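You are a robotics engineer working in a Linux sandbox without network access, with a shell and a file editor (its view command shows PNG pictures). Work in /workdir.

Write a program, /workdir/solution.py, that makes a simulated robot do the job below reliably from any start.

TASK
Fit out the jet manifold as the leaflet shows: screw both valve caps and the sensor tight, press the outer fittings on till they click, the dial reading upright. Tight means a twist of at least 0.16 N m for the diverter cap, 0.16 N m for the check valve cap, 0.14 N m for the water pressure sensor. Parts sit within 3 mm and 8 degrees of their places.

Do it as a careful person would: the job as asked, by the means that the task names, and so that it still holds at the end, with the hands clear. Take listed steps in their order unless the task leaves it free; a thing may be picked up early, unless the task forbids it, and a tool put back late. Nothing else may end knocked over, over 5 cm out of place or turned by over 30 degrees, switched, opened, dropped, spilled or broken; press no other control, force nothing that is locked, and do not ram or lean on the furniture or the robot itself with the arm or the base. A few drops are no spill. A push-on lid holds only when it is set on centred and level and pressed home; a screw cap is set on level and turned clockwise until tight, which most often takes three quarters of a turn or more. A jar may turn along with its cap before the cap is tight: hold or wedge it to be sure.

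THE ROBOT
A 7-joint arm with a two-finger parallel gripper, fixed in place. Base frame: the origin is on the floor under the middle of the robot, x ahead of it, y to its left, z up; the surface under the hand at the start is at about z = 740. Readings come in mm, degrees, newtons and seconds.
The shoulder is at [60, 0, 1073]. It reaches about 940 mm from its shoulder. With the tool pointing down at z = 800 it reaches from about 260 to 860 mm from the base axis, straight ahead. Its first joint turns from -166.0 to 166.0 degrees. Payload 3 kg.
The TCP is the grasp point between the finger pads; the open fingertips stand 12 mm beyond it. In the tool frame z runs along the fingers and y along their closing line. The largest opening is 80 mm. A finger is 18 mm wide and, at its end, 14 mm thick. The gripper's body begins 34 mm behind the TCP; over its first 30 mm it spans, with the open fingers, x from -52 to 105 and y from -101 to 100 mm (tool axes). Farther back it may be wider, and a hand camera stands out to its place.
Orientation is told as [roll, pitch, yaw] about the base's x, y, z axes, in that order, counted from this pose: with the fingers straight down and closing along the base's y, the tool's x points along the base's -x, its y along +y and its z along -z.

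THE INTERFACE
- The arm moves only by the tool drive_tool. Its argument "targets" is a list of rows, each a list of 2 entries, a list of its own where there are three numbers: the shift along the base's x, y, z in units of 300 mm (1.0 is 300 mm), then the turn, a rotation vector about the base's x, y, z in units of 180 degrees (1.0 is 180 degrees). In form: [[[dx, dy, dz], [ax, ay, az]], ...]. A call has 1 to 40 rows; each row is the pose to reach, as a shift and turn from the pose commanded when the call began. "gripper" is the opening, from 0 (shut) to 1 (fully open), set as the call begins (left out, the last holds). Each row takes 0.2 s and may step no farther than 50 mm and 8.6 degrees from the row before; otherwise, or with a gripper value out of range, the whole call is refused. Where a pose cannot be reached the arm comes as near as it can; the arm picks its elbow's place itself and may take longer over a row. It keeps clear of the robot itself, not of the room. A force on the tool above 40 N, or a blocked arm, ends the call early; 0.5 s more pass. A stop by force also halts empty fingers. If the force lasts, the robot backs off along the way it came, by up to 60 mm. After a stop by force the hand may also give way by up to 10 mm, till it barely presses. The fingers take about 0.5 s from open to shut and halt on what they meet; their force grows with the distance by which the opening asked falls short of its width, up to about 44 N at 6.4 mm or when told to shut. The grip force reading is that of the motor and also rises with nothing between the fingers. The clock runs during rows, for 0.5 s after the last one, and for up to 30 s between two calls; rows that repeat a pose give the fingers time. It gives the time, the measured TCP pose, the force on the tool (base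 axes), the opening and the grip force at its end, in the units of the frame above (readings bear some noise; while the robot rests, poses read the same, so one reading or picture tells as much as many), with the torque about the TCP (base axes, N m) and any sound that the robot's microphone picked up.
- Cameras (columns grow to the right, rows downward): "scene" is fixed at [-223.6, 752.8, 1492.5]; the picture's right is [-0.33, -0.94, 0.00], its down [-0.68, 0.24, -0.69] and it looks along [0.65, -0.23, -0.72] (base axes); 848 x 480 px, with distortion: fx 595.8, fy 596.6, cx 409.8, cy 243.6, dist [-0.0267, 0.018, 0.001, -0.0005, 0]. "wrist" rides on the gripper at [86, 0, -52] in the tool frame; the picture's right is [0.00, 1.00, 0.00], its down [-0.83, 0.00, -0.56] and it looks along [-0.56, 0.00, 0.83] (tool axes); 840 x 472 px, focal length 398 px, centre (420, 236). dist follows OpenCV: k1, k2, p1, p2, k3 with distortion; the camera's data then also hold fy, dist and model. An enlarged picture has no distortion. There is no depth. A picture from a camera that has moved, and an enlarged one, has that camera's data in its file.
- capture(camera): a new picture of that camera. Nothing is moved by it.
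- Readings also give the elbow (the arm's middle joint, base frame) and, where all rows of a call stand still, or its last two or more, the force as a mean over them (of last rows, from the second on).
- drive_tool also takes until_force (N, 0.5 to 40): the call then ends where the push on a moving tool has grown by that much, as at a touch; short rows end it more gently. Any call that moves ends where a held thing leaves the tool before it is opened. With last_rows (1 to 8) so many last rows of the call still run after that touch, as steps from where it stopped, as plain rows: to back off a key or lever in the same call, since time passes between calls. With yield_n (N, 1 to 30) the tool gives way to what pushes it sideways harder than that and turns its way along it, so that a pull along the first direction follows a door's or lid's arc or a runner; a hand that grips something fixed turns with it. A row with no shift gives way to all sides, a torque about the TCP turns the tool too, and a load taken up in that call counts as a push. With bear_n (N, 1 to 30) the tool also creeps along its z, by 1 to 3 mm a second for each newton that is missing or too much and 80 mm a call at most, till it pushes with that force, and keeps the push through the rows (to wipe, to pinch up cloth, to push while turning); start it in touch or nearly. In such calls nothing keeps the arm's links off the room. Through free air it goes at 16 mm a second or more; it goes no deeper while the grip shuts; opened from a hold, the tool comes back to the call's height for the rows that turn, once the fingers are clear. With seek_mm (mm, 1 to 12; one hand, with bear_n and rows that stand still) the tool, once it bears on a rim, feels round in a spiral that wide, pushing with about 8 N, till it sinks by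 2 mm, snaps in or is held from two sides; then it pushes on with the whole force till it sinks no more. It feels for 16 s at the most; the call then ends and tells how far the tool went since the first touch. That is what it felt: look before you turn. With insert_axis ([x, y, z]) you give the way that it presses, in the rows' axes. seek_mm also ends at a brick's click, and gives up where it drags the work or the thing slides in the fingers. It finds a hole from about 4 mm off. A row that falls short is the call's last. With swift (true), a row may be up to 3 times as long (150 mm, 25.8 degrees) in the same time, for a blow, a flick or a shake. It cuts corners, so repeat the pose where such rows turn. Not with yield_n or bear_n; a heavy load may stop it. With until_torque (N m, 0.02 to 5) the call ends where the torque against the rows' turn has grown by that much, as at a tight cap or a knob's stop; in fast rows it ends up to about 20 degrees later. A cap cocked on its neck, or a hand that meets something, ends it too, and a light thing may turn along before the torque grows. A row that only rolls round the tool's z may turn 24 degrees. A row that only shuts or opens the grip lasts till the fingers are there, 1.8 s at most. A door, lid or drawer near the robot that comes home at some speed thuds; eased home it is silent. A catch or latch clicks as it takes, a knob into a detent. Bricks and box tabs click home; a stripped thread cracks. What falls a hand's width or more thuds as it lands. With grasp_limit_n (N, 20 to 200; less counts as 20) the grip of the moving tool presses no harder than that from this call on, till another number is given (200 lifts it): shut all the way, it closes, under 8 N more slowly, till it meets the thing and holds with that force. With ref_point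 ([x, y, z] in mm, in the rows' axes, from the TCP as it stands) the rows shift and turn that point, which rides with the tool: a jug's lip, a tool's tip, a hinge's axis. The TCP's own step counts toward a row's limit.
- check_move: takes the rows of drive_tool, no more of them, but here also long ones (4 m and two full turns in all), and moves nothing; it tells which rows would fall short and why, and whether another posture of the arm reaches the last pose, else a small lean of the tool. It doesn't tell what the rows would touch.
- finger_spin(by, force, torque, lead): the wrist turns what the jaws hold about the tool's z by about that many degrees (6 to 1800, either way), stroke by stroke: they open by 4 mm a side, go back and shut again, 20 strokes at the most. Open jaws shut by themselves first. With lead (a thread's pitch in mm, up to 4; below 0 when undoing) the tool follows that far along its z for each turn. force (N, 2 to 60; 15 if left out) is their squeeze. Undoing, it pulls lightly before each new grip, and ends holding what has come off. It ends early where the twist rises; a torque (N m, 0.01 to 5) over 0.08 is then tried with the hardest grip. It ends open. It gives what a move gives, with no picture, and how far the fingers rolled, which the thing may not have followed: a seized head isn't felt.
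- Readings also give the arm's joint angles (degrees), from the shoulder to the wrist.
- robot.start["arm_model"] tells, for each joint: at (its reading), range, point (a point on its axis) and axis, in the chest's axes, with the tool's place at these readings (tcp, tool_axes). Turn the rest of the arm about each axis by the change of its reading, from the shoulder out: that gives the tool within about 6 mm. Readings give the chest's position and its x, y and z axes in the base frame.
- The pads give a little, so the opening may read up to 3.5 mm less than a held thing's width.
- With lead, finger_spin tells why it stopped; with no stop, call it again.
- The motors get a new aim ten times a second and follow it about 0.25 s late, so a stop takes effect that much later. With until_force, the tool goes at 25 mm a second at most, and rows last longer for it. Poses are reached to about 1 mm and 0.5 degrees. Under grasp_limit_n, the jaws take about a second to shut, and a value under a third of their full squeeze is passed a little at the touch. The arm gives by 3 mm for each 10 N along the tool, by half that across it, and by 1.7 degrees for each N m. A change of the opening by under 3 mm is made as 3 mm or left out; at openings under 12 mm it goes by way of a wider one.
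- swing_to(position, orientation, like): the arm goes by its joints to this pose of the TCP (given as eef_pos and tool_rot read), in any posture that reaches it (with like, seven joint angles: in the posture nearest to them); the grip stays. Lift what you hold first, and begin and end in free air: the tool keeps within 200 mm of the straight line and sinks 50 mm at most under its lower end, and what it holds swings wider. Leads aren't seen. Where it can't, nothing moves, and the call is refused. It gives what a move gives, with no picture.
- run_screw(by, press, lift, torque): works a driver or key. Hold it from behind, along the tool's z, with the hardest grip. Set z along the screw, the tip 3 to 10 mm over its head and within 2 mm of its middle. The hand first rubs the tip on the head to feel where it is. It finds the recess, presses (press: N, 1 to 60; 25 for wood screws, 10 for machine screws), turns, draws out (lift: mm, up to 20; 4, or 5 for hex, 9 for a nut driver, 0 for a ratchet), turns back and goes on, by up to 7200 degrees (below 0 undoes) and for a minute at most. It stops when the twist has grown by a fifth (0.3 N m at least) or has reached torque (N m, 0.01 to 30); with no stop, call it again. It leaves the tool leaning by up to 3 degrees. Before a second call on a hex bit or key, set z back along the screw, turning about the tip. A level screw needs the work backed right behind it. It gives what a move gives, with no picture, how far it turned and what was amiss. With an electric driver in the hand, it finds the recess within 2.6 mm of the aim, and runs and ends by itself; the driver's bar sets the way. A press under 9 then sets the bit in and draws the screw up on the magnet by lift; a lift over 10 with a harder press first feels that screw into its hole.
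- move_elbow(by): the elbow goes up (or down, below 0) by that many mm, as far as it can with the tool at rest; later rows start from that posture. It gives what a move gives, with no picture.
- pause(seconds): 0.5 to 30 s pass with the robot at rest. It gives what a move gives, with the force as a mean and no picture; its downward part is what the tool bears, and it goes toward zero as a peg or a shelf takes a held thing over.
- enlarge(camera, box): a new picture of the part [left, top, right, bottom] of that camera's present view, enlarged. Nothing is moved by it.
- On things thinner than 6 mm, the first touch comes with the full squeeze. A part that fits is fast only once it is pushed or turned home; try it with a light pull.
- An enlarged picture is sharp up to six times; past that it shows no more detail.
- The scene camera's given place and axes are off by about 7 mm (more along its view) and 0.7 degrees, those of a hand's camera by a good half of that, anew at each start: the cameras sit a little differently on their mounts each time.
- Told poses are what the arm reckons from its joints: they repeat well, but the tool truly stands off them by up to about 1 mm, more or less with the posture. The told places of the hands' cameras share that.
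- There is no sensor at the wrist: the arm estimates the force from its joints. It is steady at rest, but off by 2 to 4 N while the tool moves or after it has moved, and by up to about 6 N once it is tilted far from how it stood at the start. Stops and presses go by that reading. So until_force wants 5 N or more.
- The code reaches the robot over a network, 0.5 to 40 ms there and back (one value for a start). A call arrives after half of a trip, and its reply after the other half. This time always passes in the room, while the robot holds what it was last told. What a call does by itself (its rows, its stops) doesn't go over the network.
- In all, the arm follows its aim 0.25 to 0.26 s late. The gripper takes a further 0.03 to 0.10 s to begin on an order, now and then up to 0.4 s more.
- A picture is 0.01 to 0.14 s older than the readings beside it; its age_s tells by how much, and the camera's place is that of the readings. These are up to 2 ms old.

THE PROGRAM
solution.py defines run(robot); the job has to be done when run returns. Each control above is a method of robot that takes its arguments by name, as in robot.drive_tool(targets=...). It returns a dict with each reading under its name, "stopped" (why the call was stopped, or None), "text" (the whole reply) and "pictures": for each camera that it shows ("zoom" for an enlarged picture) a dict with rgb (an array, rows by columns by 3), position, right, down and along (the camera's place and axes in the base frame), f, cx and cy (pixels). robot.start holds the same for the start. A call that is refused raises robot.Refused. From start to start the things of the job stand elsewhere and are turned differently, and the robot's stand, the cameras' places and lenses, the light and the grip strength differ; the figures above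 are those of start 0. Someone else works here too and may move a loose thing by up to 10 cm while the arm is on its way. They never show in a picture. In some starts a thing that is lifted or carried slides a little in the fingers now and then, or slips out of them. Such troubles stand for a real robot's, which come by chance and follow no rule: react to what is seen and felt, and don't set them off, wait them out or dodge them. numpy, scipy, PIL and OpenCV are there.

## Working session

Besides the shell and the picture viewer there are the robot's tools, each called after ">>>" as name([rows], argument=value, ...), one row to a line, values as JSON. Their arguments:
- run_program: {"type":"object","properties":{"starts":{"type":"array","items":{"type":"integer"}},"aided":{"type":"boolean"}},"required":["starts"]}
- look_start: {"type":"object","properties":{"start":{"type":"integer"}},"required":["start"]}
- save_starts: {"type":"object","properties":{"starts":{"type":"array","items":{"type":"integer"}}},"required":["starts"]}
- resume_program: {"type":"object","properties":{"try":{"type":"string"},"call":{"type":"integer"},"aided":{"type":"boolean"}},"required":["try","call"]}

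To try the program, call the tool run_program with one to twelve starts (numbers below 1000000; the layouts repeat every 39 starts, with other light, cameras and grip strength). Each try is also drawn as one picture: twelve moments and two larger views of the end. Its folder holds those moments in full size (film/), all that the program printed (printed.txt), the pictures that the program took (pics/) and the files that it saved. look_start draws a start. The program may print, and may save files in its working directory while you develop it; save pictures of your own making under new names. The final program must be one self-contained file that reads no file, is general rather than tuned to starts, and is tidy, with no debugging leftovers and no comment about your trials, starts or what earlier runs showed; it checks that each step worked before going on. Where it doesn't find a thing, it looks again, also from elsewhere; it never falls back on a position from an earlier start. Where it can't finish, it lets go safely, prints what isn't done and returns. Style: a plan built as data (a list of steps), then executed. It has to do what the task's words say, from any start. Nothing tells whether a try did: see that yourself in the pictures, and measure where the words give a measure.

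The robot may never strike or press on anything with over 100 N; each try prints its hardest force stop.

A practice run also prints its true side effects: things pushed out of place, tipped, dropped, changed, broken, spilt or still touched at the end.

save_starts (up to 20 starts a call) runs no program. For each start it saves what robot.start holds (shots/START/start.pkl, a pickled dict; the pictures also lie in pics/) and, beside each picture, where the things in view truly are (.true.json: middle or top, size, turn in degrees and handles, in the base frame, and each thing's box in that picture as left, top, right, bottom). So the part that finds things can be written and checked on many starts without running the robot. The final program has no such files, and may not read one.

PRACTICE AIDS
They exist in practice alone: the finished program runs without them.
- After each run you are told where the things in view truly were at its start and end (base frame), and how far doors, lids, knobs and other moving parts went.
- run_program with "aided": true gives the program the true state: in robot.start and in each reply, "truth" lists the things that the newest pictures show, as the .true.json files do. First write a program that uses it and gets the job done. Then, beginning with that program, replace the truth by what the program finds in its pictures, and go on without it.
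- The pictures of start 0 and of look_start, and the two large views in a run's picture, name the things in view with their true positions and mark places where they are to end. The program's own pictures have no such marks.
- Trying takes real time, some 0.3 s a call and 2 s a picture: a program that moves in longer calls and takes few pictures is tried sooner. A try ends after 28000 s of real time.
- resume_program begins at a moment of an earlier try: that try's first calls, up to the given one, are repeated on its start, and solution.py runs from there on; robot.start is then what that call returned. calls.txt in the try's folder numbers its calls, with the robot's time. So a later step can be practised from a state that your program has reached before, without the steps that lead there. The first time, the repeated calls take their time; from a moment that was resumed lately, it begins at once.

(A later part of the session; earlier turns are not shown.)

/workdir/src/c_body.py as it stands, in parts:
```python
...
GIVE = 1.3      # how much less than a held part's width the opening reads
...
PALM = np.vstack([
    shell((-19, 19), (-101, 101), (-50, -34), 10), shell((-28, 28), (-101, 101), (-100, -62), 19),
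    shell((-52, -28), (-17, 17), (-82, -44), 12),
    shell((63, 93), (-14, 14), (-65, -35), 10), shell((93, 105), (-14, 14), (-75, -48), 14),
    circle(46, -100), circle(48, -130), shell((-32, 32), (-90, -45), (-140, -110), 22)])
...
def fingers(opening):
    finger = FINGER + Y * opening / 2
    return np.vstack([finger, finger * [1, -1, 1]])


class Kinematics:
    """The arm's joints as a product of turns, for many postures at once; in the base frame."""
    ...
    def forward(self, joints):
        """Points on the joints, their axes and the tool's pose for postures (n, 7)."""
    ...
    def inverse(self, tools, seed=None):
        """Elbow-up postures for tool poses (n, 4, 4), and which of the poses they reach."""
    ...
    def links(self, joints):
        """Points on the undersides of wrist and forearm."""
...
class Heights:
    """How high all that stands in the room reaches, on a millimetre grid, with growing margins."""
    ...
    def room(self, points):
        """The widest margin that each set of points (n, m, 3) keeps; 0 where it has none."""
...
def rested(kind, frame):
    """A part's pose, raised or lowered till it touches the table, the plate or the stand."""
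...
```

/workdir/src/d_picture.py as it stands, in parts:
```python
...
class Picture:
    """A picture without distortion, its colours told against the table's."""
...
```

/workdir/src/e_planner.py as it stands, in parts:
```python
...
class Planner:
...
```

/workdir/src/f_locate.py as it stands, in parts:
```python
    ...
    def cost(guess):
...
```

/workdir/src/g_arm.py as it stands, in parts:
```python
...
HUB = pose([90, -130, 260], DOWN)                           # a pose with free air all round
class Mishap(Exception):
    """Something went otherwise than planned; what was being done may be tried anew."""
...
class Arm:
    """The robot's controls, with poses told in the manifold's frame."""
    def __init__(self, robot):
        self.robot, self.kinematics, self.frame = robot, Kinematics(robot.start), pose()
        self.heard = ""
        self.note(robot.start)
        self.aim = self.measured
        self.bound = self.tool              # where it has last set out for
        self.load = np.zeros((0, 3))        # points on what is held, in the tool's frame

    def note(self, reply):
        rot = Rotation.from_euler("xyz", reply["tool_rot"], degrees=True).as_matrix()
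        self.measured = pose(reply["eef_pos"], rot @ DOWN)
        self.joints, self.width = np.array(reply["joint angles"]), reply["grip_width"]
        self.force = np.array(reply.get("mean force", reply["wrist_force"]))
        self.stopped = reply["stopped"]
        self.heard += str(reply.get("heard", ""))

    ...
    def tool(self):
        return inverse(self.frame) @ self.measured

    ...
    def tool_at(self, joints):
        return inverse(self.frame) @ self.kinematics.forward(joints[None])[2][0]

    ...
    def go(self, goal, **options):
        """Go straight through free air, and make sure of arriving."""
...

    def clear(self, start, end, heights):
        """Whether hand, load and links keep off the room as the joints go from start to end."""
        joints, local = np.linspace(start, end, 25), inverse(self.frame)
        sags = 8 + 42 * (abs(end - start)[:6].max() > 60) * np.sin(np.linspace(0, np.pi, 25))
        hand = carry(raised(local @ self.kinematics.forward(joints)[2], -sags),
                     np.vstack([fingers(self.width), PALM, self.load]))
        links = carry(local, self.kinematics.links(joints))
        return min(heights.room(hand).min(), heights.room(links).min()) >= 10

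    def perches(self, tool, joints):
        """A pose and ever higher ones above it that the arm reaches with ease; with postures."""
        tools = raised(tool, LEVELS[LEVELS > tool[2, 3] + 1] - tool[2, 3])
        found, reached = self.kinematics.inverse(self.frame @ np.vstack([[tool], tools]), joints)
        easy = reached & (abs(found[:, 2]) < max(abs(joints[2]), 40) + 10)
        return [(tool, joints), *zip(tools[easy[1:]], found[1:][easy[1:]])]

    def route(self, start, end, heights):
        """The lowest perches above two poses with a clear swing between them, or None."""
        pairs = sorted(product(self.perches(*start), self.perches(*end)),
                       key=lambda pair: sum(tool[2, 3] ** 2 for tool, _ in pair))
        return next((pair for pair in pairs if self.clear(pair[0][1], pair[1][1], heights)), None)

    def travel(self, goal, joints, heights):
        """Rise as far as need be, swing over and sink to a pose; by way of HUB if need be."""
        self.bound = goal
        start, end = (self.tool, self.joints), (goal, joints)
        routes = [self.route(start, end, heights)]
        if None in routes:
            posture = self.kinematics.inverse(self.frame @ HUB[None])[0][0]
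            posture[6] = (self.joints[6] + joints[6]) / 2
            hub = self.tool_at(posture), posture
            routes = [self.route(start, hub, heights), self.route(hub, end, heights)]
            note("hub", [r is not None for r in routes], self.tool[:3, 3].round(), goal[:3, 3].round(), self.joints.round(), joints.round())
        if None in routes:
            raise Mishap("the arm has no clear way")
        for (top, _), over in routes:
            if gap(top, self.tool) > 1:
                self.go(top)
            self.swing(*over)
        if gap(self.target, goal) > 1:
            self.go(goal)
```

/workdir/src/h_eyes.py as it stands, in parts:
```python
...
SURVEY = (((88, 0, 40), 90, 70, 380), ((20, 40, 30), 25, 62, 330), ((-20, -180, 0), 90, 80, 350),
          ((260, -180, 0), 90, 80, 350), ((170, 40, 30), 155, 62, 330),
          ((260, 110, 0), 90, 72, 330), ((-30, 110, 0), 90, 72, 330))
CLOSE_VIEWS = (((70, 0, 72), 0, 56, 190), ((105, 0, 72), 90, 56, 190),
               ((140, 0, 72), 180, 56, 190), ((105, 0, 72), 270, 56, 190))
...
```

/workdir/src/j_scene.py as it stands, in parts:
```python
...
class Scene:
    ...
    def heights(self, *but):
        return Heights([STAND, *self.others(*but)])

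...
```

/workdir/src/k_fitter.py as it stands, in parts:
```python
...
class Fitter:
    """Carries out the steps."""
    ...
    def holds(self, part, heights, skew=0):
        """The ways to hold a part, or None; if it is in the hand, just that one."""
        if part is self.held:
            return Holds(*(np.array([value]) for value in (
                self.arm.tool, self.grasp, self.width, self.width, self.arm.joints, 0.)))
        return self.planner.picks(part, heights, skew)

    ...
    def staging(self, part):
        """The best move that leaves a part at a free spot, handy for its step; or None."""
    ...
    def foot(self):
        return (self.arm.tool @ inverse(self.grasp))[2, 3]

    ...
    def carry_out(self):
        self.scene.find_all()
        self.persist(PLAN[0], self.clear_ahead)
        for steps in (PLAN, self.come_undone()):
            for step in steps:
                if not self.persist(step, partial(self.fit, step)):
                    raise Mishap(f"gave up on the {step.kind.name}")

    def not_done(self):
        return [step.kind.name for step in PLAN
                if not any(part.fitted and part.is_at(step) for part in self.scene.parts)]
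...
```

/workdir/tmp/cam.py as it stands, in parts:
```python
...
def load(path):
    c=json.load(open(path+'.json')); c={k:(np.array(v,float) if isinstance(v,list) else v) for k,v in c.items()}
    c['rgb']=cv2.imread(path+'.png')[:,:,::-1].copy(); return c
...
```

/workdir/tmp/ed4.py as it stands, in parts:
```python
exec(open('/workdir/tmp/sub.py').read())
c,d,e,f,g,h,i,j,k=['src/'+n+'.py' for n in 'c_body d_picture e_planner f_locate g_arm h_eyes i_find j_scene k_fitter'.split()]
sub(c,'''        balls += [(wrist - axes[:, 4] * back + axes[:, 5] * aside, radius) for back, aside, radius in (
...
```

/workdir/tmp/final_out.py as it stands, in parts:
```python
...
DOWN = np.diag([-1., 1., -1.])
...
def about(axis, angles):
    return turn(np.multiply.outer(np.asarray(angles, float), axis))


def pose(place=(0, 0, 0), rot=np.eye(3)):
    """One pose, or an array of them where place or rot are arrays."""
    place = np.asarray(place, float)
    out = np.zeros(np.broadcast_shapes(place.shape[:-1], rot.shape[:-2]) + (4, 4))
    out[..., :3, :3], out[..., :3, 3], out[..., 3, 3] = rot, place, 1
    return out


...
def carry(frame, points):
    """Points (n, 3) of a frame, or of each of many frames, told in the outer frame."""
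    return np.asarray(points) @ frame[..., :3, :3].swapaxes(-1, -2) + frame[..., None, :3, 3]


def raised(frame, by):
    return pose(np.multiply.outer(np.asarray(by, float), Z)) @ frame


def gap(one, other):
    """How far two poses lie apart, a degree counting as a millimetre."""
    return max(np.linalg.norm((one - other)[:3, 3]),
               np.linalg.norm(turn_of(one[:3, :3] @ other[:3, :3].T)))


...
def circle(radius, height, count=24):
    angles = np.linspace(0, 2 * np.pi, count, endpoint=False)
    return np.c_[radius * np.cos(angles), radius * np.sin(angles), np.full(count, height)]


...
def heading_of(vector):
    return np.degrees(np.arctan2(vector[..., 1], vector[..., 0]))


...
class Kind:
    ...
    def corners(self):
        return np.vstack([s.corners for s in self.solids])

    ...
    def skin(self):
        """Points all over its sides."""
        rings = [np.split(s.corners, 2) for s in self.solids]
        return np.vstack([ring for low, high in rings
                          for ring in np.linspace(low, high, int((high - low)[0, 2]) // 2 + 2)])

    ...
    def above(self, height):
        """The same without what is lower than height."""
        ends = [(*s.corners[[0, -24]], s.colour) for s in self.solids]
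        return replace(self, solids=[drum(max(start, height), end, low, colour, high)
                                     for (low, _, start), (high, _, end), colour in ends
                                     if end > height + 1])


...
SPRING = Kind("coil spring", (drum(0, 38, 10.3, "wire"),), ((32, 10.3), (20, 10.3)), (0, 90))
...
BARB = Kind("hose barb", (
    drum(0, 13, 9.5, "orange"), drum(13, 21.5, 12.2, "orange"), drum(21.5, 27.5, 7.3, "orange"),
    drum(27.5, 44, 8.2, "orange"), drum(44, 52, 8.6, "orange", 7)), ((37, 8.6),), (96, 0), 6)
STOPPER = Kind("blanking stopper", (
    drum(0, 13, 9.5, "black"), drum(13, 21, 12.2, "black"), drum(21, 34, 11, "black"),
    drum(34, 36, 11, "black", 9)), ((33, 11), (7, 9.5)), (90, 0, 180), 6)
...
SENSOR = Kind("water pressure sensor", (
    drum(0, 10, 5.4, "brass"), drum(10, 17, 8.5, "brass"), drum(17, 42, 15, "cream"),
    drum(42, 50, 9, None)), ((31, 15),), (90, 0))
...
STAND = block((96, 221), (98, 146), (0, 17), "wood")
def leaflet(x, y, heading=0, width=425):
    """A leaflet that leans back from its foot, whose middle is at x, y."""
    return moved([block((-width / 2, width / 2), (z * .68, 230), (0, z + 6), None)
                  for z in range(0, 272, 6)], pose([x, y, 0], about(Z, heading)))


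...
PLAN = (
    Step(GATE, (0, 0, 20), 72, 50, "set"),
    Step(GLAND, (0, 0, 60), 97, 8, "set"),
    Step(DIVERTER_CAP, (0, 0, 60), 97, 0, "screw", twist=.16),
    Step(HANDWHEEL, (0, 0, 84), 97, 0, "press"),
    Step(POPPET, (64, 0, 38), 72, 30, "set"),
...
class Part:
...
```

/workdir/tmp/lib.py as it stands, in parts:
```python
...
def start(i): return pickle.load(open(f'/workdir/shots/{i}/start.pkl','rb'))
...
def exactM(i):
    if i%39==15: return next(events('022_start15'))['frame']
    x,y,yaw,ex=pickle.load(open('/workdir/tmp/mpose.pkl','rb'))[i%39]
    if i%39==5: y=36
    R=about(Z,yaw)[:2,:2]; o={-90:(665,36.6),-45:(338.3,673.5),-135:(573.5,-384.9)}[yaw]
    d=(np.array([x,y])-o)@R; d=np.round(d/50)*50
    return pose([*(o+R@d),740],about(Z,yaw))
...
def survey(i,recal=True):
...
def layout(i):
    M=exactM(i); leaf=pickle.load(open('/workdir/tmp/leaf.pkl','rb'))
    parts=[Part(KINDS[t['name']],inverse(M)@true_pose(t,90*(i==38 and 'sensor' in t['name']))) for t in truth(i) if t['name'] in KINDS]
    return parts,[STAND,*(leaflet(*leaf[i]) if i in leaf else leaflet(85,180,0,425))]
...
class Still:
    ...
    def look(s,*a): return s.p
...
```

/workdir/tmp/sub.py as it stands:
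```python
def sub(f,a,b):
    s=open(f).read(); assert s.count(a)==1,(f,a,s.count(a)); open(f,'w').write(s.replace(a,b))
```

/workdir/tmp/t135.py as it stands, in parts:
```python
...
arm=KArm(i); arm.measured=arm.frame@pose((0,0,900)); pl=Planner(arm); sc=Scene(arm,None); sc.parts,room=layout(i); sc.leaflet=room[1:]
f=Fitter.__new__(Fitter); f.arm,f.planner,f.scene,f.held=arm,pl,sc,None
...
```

```bash
cd /workdir && cat > tmp/t135b.py <<'EOF'
exec(open('/workdir/tmp/t135.py').read().split('m=f.seating')[0])
files=sorted(glob.glob('runs/028_start135/pics/*_wrist.json'),key=lambda f:int(f.split('/')[-1].split('_')[0]))
st=start(18); first=Picture(st['pictures']['wrist'],np.array([146.,178,164])); rot=Rotation.from_euler('xyz',st['tool_rot'],degrees=True).as_matrix(); seat=inverse(pose(st['eef_pos'],rot@DOWN))@first.told
h=sc.heights(part); arm.width=20
for fn in files:
    d=json.load(open(fn)); tool=inverse(arm.frame)@pose(d['position'],np.c_[d['right'],d['down'],d['along']])@inverse(seat)
    if math.dist(tool[:3,3],part.middle)<110:
        j,r=arm.kinematics.inverse(arm.frame@tool[None])
        print(fn.split('/')[-1],tool[:3,3].round(),tool[:3,2].round(2),tool[:3,1].round(2),j[0].round(),r,[(int(t[2,3]),int(h.room(carry(t[None],np.vstack([fingers(arm.width),PALM])))[0]),int(h.room(carry(inverse(arm.frame),arm.kinematics.links(q[None])))[0])) for t,q in arm.perches(tool,j[0])])
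EOF
python3 tmp/t135b.py | cut -c1-260
```

```text
[-178.4 -236.    19. ]
099_wrist.json [ -82. -258.   24.] [ 0.05 -0.09 -0.99] [-0.87 -0.5   0.  ] [ 32.  21.   0. 148.   0.  17.   2.] [ True] [(23, 16, 16), (110, 16, 16), (140, 16, 16), (170, 16, 16), (200, 16, 16), (240, 16, 16), (290, 16, 16), (350, 16, 16)]
239_wrist.json [-143. -250.   98.] [-0.47  0.17 -0.87] [-0.34 -0.94 -0.  ] [-13.  23.  34. 155. -41. -17. -12.] [ True] [(97, 16, 16), (110, 16, 16)]
243_wrist.json [-175. -239.   37.] [-0.47  0.17 -0.87] [-0.34 -0.94 -0.  ] [  7.  34.  20. 148. -28. -24. -20.] [ True] [(36, 6, 16), (110, 10, 16)]
251_wrist.json [-175. -239.   71.] [-0.47  0.17 -0.87] [-0.34 -0.94 -0.  ] [  1.  28.  26. 150. -32. -19. -16.] [ True] [(71, 6, 16), (110, 10, 16)]
296_wrist.json [-142. -251.   97.] [-0.47  0.17 -0.86] [-0.34 -0.94 -0.  ] [-12.  22.  33. 156. -42. -18. -11.] [ True] [(97, 16, 16), (110, 16, 16)]
300_wrist.json [-174. -240.   37.] [-0.47  0.17 -0.87] [-0.34 -0.94 -0.  ] [  8.  34.  19. 148. -28. -24. -20.] [ True] [(36, 6, 16), (110, 10, 16)]
307_wrist.json [-174. -240.   71.] [-0.47  0.17 -0.87] [-0.34 -0.94 -0.  ] [  1.  28.  25. 151. -33. -20. -16.] [ True] [(71, 6, 16), (110, 10, 16)]
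353_wrist.json [-142. -253.   97.] [-0.47  0.17 -0.87] [-0.34 -0.94  0.  ] [-12.  22.  33. 156. -42. -18. -10.] [ True] [(97, 16, 16), (110, 16, 16)]
357_wrist.json [-175. -242.   37.] [-0.47  0.17 -0.87] [-0.34 -0.94  0.  ] [  8.  34.  19. 149. -28. -24. -19.] [ True] [(36, 6, 16), (110, 10, 16)]
364_wrist.json [-175. -241.   72.] [-0.47  0.17 -0.87] [-0.34 -0.94  0.  ] [  1.  28.  26. 151. -32. -19. -15.] [ True] [(71, 6, 16), (110, 10, 16)]
434_wrist.json [-142. -254.   97.] [-0.47  0.17 -0.87] [-0.34 -0.94 -0.  ] [-11.  22.  32. 156. -43. -18. -10.] [ True] [(96, 16, 16), (110, 16, 16)]
438_wrist.json [-176. -242.   37.] [-0.47  0.17 -0.87] [-0.34 -0.94 -0.  ] [  9.  34.  19. 149. -28. -24. -19.] [ True] [(36, 6, 16), (110, 10, 16)]
445_wrist.json [-175. -241.   71.] [-0.47  0.17 -0.87] [-0.34 -0.94 -0.  ] [  2.  28.  25. 151. -33. -20. -15.] [ True] [(71, 6, 16), (110, 10, 16)]
515_wrist.json [-141. -255.   97.] [-0.47  0.17 -0.87] [-0.34 -0.94 -0.  ] [-11.  22.  32. 156. -43. -18. -10.] [ True] [(97, 16, 16), (110, 16, 16)]
519_wrist.json [-175. -242.   37.] [-0.47  0.17 -0.87] [-0.34 -0.94 -0.  ] [  8.  33.  19. 149. -28. -24. -19.] [ True] [(36, 6, 16), (110, 10, 16)]
526_wrist.json [-175. -243.   71.] [-0.47  0.17 -0.87] [-0.34 -0.94 -0.  ] [  2.  28.  25. 151. -33. -20. -15.] [ True] [(71, 6, 16), (110, 10, 16)]
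596_wrist.json [-142. -255.   98.] [-0.47  0.17 -0.87] [-0.34 -0.94  0.  ] [-14.  22.  34. 156. -42. -17. -11.] [ True] [(97, 16, 16), (110, 16, 16)]
600_wrist.json [-175. -243.   37.] [-0.47  0.17 -0.87] [-0.34 -0.94  0.  ] [  8.  33.  20. 149. -28. -24. -20.] [ True] [(37, 6, 16), (110, 10, 16)]
607_wrist.json [-175. -243.   71.] [-0.47  0.17 -0.87] [-0.34 -0.94  0.  ] [  1.  28.  26. 151. -32. -19. -16.] [ True] [(70, 6, 16), (110, 10, 16)]
676_wrist.json [-142. -255.   97.] [-0.47  0.17 -0.87] [-0.34 -0.94 -0.  ] [-10.  22.  31. 156. -43. -18.  -9.] [ True] [(97, 16, 16), (110, 16, 16)]
680_wrist.json [-175. -244.   37.] [-0.47  0.17 -0.87] [-0.34 -0.94  0.  ] [  8.  33.  19. 149. -29. -24. -19.] [ True] [(37, 6, 16), (110, 10, 16)]
687_wrist.json [-175. -242.   72.] [-0.47  0.17 -0.87] [-0.34 -0.94  0.  ] [  1.  28.  26. 151. -33. -20. -15.] [ True] [(71, 6, 16), (110, 10, 16)]
756_wrist.json [-142. -256.   97.] [-0.47  0.17 -0.87] [-0.34 -0.94  0.  ] [-11.  22.  32. 156. -43. -18. -10.] [ True] [(96, 16, 16), (110, 16, 16)]
760_wrist.json [-174. -245.   37.] [-0.47  0.17 -0.87] [-0.34 -0.94 -0.  ] [  9.  33.  19. 149. -29. -24. -19.] [ True] [(36, 6, 16), (110, 10, 16)]
767_wrist.json [-175. -244.   71.] [-0.47  0.17 -0.87] [-0.34 -0.94 -0.  ] [  2.  28.  25. 151. -33. -20. -15.] [ True] [(71, 6, 16), (110, 10, 16)]
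836_wrist.json [-142. -257.   97.] [-0.47  0.17 -0.87] [-0.34 -0.94  0.  ] [-12.  22.  32. 156. -43. -18. -10.] [ True] [(97, 16, 16), (110, 16, 16)]
840_wrist.json [-175. -245.   37.] [-0.47  0.17 -0.87] [-0.34 -0.94 -0.  ] [  9.  33.  19. 149. -28. -24. -19.] [ True] [(37, 6, 16), (110, 10, 16)]
847_wrist.json [-175. -245.   72.] [-0.47  0.17 -0.87] [-0.34 -0.94  0.  ] [  2.  27.  25. 151. -33. -20. -15.] [ True] [(71, 6, 16), (110, 10, 16)]
```

```bash
cd /workdir && cp -r src src_028 && cat > tmp/kin.py <<'EOF'
"""Kinematic dry run with travel. args: LAYOUT[:SEED] ; seed>0 jitters parts, seed>=100 reshuffles them."""
exec(open('/workdir/tmp/lib.py').read())
out=[]
def print(*a,**k): out.append('<'+' '.join(map(str,a))[-60:]+'>')
class Refused(Exception): pass
class R: Refused=Refused
class KArm(Arm):
    def __init__(s,i):
        st=start(i); s.robot=R; s.kinematics=Kinematics(st); s.frame=exactM(i); s.heard=''; s.note(st); s.aim=s.measured; s.bound=s.tool; s.load=np.zeros((0,3)); s.force=np.zeros(3); s.between=0; s.n=0
    def drive(s,goal,step=40,hold=0,opening=None,**o):
        if opening is not None: s.width=max(min(opening,80),s.between-GIVE)
        s.aim=s.frame@goal; s.n+=1
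        if gap(s.aim,s.measured)>.01:
            j,r=s.kinematics.inverse(s.aim[None],s.joints); s.joints=j[0]; s.measured=s.aim if r[0] else s.kinematics.forward(j)[2][0]
        return True
    def swing(s,goal,joints,halvings=2): s.joints=joints; s.measured=s.aim=s.frame@goal; s.n+=1
    def rest(s): pass
    def spin(s,by,torque): return 0,True
class KEyes(Eyes):
    def __init__(s,arm,planner,i):
        s.arm,s.planner=arm,planner; d=start(i)['pictures']['wrist']; s.seat=inverse(arm.measured)@pose(d['position'],np.c_[d['right'],d['down'],d['along']]); s.mount=pose()
    def shoot(s): return None
class KScene(Scene):
    def find_all(s): s.survey(SURVEY+CLOSE_VIEWS)
    def review(s,*a): s.survey(SURVEY)
    def look_closely(s,part): pass
    def look_between_fingers(s,part,e): pass
    def look_in_hand(s,part,grasp): part.pose=s.arm.tool@inverse(grasp); return grasp
    def inspect(s,step,part,aside=0):
        middle=carry(pose(step.place),[step.kind.above(step.sunk).heart])[0]
        s.eyes.look(middle,(90 if middle[1]<1 else 180)+aside,50,170,s.heights())
        if getattr(part,'put',0): part.pose=pose(step.place); return True
        return False
class K(Fitter):
    def __init__(s,i):
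        s.arm=KArm(i); s.planner=Planner(s.arm); s.scene=KScene(s.arm,KEyes(s.arm,s.planner,i)); s.held=s.grasp=s.width=None; s.upset=False
        s.scene.parts,room=layout(i); s.scene.leaflet=room[1:]
    def shut(s,part,width,leeway): s.arm.between=width; Fitter.shut(s,part,width,leeway)
    def let_go(s):
        part=s.held; s.arm.between=0; Fitter.let_go(s)
        if not any(map(part.is_at,PLAN)) and part.pose[2,3]<0: part.pose=rested(part.kind,part.pose)
    def lower(s,step,height): s.arm.go(raised(s.arm.target,height-s.foot())); s.held.put=1
    def press(s,u): s.arm.heard='snap'
    def shift(s,part): out.append('s:'+part.kind.name[-5:]); Fitter.shift(s,part)
def is_free(sc,part):
    h=sc.heights(part); p=carry(part.pose,part.kind.skin[::3]); c=np.int32(p[:,:2]-h.CORNER)
    return (h.maps[1][c[:,1],c[:,0]]<20).all() and p[:,0].min()>-190 and p[:,1].min()>-410
def jumble(f,seed,i):
    rng=np.random.default_rng(seed*100+i); sc=f.scene
    spots=np.array([p.middle[:2] for k in range(39) for p in layout(k)[0]]) if seed>=100 else None
    for part in sc.parts:
        was=part.pose
        for _ in range(300):
            far=seed>=100; m=Part(part.kind,was).middle*(1,1,0)
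            d=np.r_[spots[rng.integers(len(spots))]-m[:2],0] if far else np.r_[rng.uniform(-1,1,2)*(70 if rng.random()<.2 else 2),0]
            part.pose=rested(part.kind,pose(m+d)@pose(rot=about(Z,rng.uniform(-180,180) if far else rng.uniform(-4,4)))@pose(-m)@was)
            if is_free(sc,part) and np.linalg.norm((f.arm.frame@part.pose)[:2,3])<900: break
        else: part.pose=was
if __name__=='__main__':
  for arg in sys.argv[1:]:
    i,seed=map(int,(arg+':0').split(':')[:2]); t=time.time(); f=K(i); out.clear()
    if seed: jumble(f,seed,i)
    try: f.carry_out(); res='ok'
    except Mishap as e: res='FAIL '+str(e)
    builtins.print(arg,res,f'{time.time()-t:.0f}s',*out,flush=True)
EOF
(timeout 550 python3 tmp/kin.py 18 18:1 18:2 > tmp/kin_a.txt 2>&1 &) ; timeout 550 python3 tmp/kin.py 18:3 18:4 5 > tmp/kin_b.txt 2>&1; sleep 20; cut -c1-400 tmp/kin_a.txt tmp/kin_b.txt
```

```text
18 ok 75s s: barb s:pring s: barb s:opper s:ensor
18:1 ok 66s s: barb s:pring s: barb s:opper
18:2 ok 80s s:pring s:wheel s: barb s: barb s:opper s: barb s:ensor
18:3 ok 83s s:pring s: barb s: barb s:opper s: barb s:ensor
18:4 ok 85s s: barb s:pring s: barb s: barb s:opper s:ensor
5 ok 58s s:ensor s: barb s:opper s: barb
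```

```bash
cd /workdir && cat > tmp/ed5.py <<'EOF'
exec(open('/workdir/tmp/sub.py').read())
sub('g_arm','''    def clear(self, start, end, heights):
''','''    def bulk(self):
        """Points on the hand and on what it holds, in the tool's frame."""
        return np.vstack([fingers(self.width), PALM, self.load])

    def clear(self, start, end, heights):
''')
sub('g_arm','''        hand = carry(raised(local @ self.kinematics.forward(joints)[2], -sags),
                     np.vstack([fingers(self.width), PALM, self.load]))
''','''        hand = carry(raised(local @ self.kinematics.forward(joints)[2], -sags), self.bulk())
''')
sub('g_arm','''    def travel(self, goal, joints, heights):
''','''    def hub(self, joints):
        """HUB and its posture, with the hand turned half way to how another posture has it."""
        posture = self.kinematics.inverse(self.frame @ HUB[None])[0][0]
        posture[6] = (self.joints[6] + joints[6]) / 2
        return self.tool_at(posture), posture

    def step_aside(self, end, heights):
        """Go a little way straight, to where there is a route to a pose; tell that, or None."""
        for shift in np.vstack([circle(55, 40, 8), circle(55, 0, 8)]):
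            tools = pose(np.linspace(shift / 5, shift, 9)) @ self.tool
            joints, reached = self.kinematics.inverse(self.frame @ tools, self.joints)
            if reached.all() and heights.room(carry(tools, self.bulk())).min() >= 3 and (
                    route := self.route((tools[-1], joints[-1]), end, heights)):
                self.go(tools[-1], step=15)
                return route
        self.bound = self.tool
        return None

    def travel(self, goal, joints, heights):
''')
sub('g_arm','''            posture = self.kinematics.inverse(self.frame @ HUB[None])[0][0]
            posture[6] = (self.joints[6] + joints[6]) / 2
            hub = self.tool_at(posture), posture
            routes = [self.route(start, hub, heights), self.route(hub, end, heights)]
''','''            hub = self.hub(joints)
            routes = [self.route(start, hub, heights) or self.step_aside(hub, heights),
                      self.route(hub, end, heights)]
''')
sub('g_arm','''# where it has last set out for''','''# where it has last set out for, or is stuck''')
sub('k_fitter','''                    raise Mishap(f"gave up on the {step.kind.name}")
''','''                    raise Mishap(f"gave up on the {step.kind.name}")
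        with suppress(Mishap):
            self.arm.travel(*self.arm.hub(self.arm.joints), self.scene.heights())
''')
EOF
cat tmp/sub.py; python3 tmp/ed5.py && cat > tmp/t135c.py <<'EOF'
import sys; sys.argv=sys.argv[:1]
exec(open('/workdir/tmp/kin.py').read())
for n in (251,307,847):
    f=K(18); arm,sc=f.arm,f.scene
    for step in PLAN[:5]:
        p=next(p for p in sc.parts if p.kind is step.kind); p.pose=pose(step.place); p.fitted=True
    part=next(p for p in sc.parts if p.kind is SPRING); m=f.staging(part)
    d=json.load(open(f'runs/028_start135/pics/{n}_wrist.json')); tool=inverse(arm.frame)@pose(d['position'],np.c_[d['right'],d['down'],d['along']])@inverse(sc.eyes.seat)
    tool=raised(tool,-15); arm.joints=arm.kinematics.inverse(arm.frame@tool[None])[0][0]; arm.measured=arm.aim=arm.frame@tool; arm.width=20
    arm.load=carry(inverse(raised(tool,-20))@part.pose,part.kind.corners[::3]); h=sc.heights(part)
    arm.go=lambda goal,**k:(builtins.print('go',goal[:3,3].round()),Arm.go(arm,goal,**k))
    arm.swing=lambda goal,j:(builtins.print('swing',goal[:3,3].round(),j.round()),KArm.swing(arm,goal,j))
    t=time.time(); arm.travel(raised(m.goal@m.grasp,30),m.place_joints,h); builtins.print(time.time()-t)
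EOF
python3 tmp/t135c.py
```

```text
def sub(f,a,b):
    s=open(f).read(); assert s.count(a)==1,(f,a,s.count(a)); open(f,'w').write(s.replace(a,b))Traceback (most recent call last):
  File "/workdir/tmp/ed5.py", line 2, in <module>
    sub('g_arm','''    def clear(self, start, end, heights):
    ~~~^^^^^^^^^^^^^^^^^^^^^^^^^^^^^^^^^^^^^^^^^^^^^^^^^^^^^
    ''','''    def bulk(self):
    ^^^^^^^^^^^^^^^^^^^^^^^^^^
    ...<3 lines>...
        def clear(self, start, end, heights):
        ^^^^^^^^^^^^^^^^^^^^^^^^^^^^^^^^^^^^^
    ''')
    ^^^^
  File "<string>", line 2, in sub
FileNotFoundError: [Errno 2] No such file or directory: 'g_arm'
python3.13: can't open file '/workdir/tmp/t135c.py': [Errno 2] No such file or directory
```

```bash
cd /workdir && sed -i "s#sub('g_arm'#sub('src/g_arm.py'#; s#sub('k_fitter'#sub('src/k_fitter.py'#" tmp/ed5.py && python3 tmp/ed5.py; cat > tmp/t135c.py <<'EOF'
import sys; sys.argv=sys.argv[:1]
exec(open('/workdir/tmp/kin.py').read())
for n in (251,307,847):
    f=K(18); arm,sc=f.arm,f.scene
    for step in PLAN[:5]:
        p=next(p for p in sc.parts if p.kind is step.kind); p.pose=pose(step.place); p.fitted=True
    part=next(p for p in sc.parts if p.kind is SPRING); m=f.staging(part)
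    d=json.load(open(f'runs/028_start135/pics/{n}_wrist.json')); tool=inverse(arm.frame)@pose(d['position'],np.c_[d['right'],d['down'],d['along']])@inverse(sc.eyes.seat)
    tool=raised(tool,-15); arm.joints=arm.kinematics.inverse(arm.frame@tool[None])[0][0]; arm.measured=arm.aim=arm.frame@tool; arm.width=20
    arm.load=carry(inverse(raised(tool,-20))@part.pose,part.kind.corners[::3]); h=sc.heights(part)
    arm.go=lambda goal,**k:(builtins.print('go',goal[:3,3].round()),Arm.go(arm,goal,**k))
    arm.swing=lambda goal,j:(builtins.print('swing',goal[:3,3].round(),j.round()),KArm.swing(arm,goal,j))
    t=time.time(); arm.travel(raised(m.goal@m.grasp,30),m.place_joints,h); builtins.print(time.time()-t)
EOF
python3 tmp/t135c.py
```

```text
go [-120. -239.   96.]
go [-120. -239.  110.]
swing [  90. -130.  290.] [  6.  -9.   0. 136.  -0.  54. -97.]
go [  90. -130.  260.]
swing [  60. -217.   66.] [   9.   21.    1.  133.    3.   58. -177.]
0.23596715927124023
go [-119. -240.   96.]
go [-119. -240.  110.]
swing [  90. -130.  290.] [  6.  -9.   0. 136.  -0.  54. -97.]
go [  90. -130.  260.]
swing [  60. -217.   66.] [   9.   21.    1.  133.    3.   58. -177.]
0.22902178764343262
go [-120. -245.   97.]
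go [-120. -245.  110.]
swing [  90. -130.  290.] [  6.  -9.   0. 136.  -0.  54. -97.]
go [  90. -130.  260.]
swing [  60. -217.   66.] [   9.   21.    1.  133.    3.   58. -177.]
0.21480965614318848
```

```bash
cd /workdir && export OMP_NUM_THREADS=1 OPENBLAS_NUM_THREADS=1 && (python3 tmp/kin.py $(for i in $(seq 0 38); do echo $i:1; done) > tmp/kin_a.txt 2>&1 & python3 tmp/kin.py $(for i in $(seq 0 38); do echo $i:100; done) > tmp/kin_b.txt 2>&1; wait); echo done
```

```text
Still running in the background as job /tmp/bash_jobs.1000/4d29d51ca8c4 (pid 14009).
```

```bash
cd /workdir; ls /tmp/bash_jobs.1000/4d29d51ca8c4; ps aux | grep -c '[k]in.py'; cut -c1-260 tmp/kin_a.txt; echo; cut -c1-260 tmp/kin_b.txt
```

```text
pid
stderr
stdout
waiter
2
0:1 ok 77s s:opper s: barb s: barb s:ensor
1:1 ok 78s s: barb s: barb s:opper s: barb s:ensor
2:1 ok 39s s: barb s: barb
3:1 ok 69s s:oppet s:opper s: barb s: barb s:ensor
4:1 ok 65s s: barb s:opper s: barb
5:1 ok 78s s:ensor s: barb s:opper s: barb
6:1 ok 83s s:ensor s: barb s:opper s: barb
7:1 ok 96s s: barb s: barb s: barb s:opper s: barb s:ensor
8:1 ok 43s s: barb s:ensor
9:1 ok 68s s:opper s: barb s: barb s:ensor
10:1 ok 80s s: barb s: barb s: barb s:ensor
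11:1 ok 61s s: barb s:opper s: barb
12:1 ok 62s s: barb s: barb s: barb
13:1 ok 101s s: barb s: barb s: barb s:opper s: barb s:ensor
14:1 ok 55s s: barb s: barb s:ensor
15:1 ok 100s s:ensor s: barb s: barb s:opper s: barb
16:1 ok 90s s: barb s:ensor s: barb s:opper s: barb
17:1 ok 68s s: barb s: barb s: barb s:ensor
18:1 ok 69s s: barb s:pring s: barb s:opper
19:1 ok 50s s: barb s:opper
20:1 ok 80s s: barb s:opper s: barb s:n cap
21:1 ok 68s s: barb s: barb s: barb s:ensor
22:1 ok 64s s: barb s:opper s: barb s:ensor
23:1 ok 59s s: barb s: barb s: barb s:ensor

0:100 ok 74s s:e cap s: barb s: barb s: barb s:ensor
1:100 ok 53s s: barb s:opper
2:100 ok 59s s:opper s: barb s: barb
3:100 ok 77s s: barb s: barb s:opper s: barb s:ensor
4:100 ok 64s s: barb s: barb s:ensor
5:100 ok 61s s: barb s:ensor s: barb
6:100 ok 77s s: barb s: barb s: barb s:ensor
7:100 ok 70s s: barb s: barb s: barb s:opper
8:100 ok 78s s: barb s:opper s:ensor s: barb s: barb
9:100 ok 70s s: barb s: barb s:opper s:ensor
10:100 ok 70s s:wheel s:opper s: barb s:ensor
11:100 ok 70s s: barb s: barb s:opper
12:100 ok 101s s: barb s: barb s: barb s:opper s:ensor
13:100 ok 84s s: barb s:gland s:wheel s: barb s:opper
14:100 ok 78s s:ensor s: barb s: barb s:opper s: barb
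15:100 FAIL gave up on the hose barb 291s s: barb s:r cap s:oppet <diverter gate: found no way to take the hose barb> <diverter gate: found no way to take the hose barb> <diverter gate: found no way to take the hose barb> <diverter gate: found no way to take t
16:100 ok 69s s:pring s: barb s: barb s: barb s:n cap
17:100 ok 72s s: barb s: barb s:opper s: barb s:ensor
18:100 ok 67s s: barb s:opper s: barb s:ensor
19:100 ok 67s s: barb s: barb s: barb s:ensor
20:100 ok 67s s:ensor s: barb s:opper
21:100 ok 52s s: barb s: barb s: barb
```

```bash
cd /workdir && cat > tmp/t15.py <<'EOF'
import sys; a=sys.argv[1]; sys.argv=sys.argv[:1]
exec(open('/workdir/tmp/kin.py').read())
i,seed=map(int,a.split(':')); f=K(i); jumble(f,seed,i); sc=f.scene
for p in sc.parts:
    h=f.holds(p,Heights([STAND,*sc.leaflet]),8) if p.kind in (BARB,STOPPER,SENSOR) else 0
    builtins.print(p.kind.name,p.middle.round(),round(float(heading_of(p.pose[:3,2]))),round(np.linalg.norm((f.arm.frame@p.pose)[:2,3])),h and (len(h.cost),h.cost.min().round(1)))
builtins.print(sc.leaflet[0].corners.round()[[0,4]], inverse(f.arm.frame)[:3,3])
EOF
python3 tmp/t15.py 15:100
```

```text
diverter gate [ 193. -158.   22.] 0 558 0
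stem gland [  2. -97.   7.] 0 646 0
check valve poppet [-103.    9.   15.] 0 780 0
coil spring [ -65. -229.   19.] 0 548 0
diverter cap [-95.  14.   8.] 0 782 0
valve handwheel [ -90. -167.   15.] 0 614 0
check valve cap [394. -53.  15.] 0 694 0
hose barb [ -89. -103.   12.] -129 683 (1000, np.float64(0.2))
hose barb [-43. 131.  12.] -16 889 (315, np.float64(4.9))
hose barb [-145.  121.   12.] 50 889 None
blanking stopper [  26. -231.   12.] 72 495 (901, np.float64(0.0))
pressure gauge [  -5. -179.   29.] 0 570 0
water pressure sensor [ 191. -222.   15.] -80 522 (717, np.float64(0.0))
drain cap [333.  -3.  10.] 0 728 0
[[-131.  171.    0.]
 [ 293.  163.    0.]] [ 186.3135053  -715.41482219 -740.00724123]
```

```bash
cd /workdir && for k in $(seq 1 55); do [ -f /tmp/bash_jobs.1000/4d29d51ca8c4/rc ] && break; sleep 10; done; tail -n +25 tmp/kin_a.txt | cut -c1-230; echo; tail -n +23 tmp/kin_b.txt | cut -c1-230
```

```text
24:1 ok 110s s:wheel s:opper s:gauge s: barb s:opper s:ensor <drain cap: the arm has no clear way>
25:1 ok 97s s: barb s:opper s: barb s: barb
26:1 ok 46s s:wheel s: barb s:ensor
27:1 ok 108s s: barb s: barb s: barb s:opper s: barb s:ensor
28:1 ok 129s s: barb s: barb s: barb s:gauge s:opper s:ensor
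29:1 ok 63s s: barb s: barb s:opper s: barb
30:1 ok 79s s: barb s: barb s:opper s: barb s:ensor
31:1 ok 58s s: barb s: barb s:gauge s:ensor
32:1 ok 48s s: barb s:opper s:ensor
33:1 ok 73s s: barb s: barb s: barb s: barb s: barb s:ensor
34:1 ok 41s s: barb s: barb s:ensor
35:1 ok 41s s: barb s: barb s:gauge s:ensor
36:1 ok 56s s:ensor s: barb s:opper s: barb
37:1 ok 35s s: barb s:ensor
38:1 ok 65s s:wheel s: barb s: barb s: barb

22:100 ok 119s s: barb s: barb s: barb s:ensor
23:100 ok 60s s: barb s:opper s:ensor
24:100 ok 54s s: barb s: barb s:ensor
25:100 ok 90s s: barb s: barb s:opper s: barb s:ensor
26:100 ok 69s s: barb s: barb s: barb s:ensor
27:100 ok 62s s: barb s: barb s: barb
28:100 ok 72s s: barb s:gauge
29:100 ok 49s s: barb s: barb s: barb
30:100 ok 68s s: barb s: barb s:opper s: barb s:ensor
31:100 ok 77s s:r cap s: barb s: barb s:opper s: barb s:ensor
32:100 ok 56s s: barb s: barb s: barb s:ensor
33:100 ok 38s s:opper s: barb
34:100 ok 31s s:opper s: barb
35:100 ok 52s s: barb s:opper s: barb s:ensor
36:100 ok 43s s:opper s: barb
37:100 ok 54s s: barb s:opper s:ensor
38:100 ok 95s s: barb s: barb s: barb s:opper s: barb s:gauge s:ensor
```

```bash
cd /workdir && python3 tmp/final.py && cp solution.py tmp/final_029.py && md5sum solution.py
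```

```text
1957 lines
a3e09ed15c5b6f1660620fd545a7942d  solution.py
```

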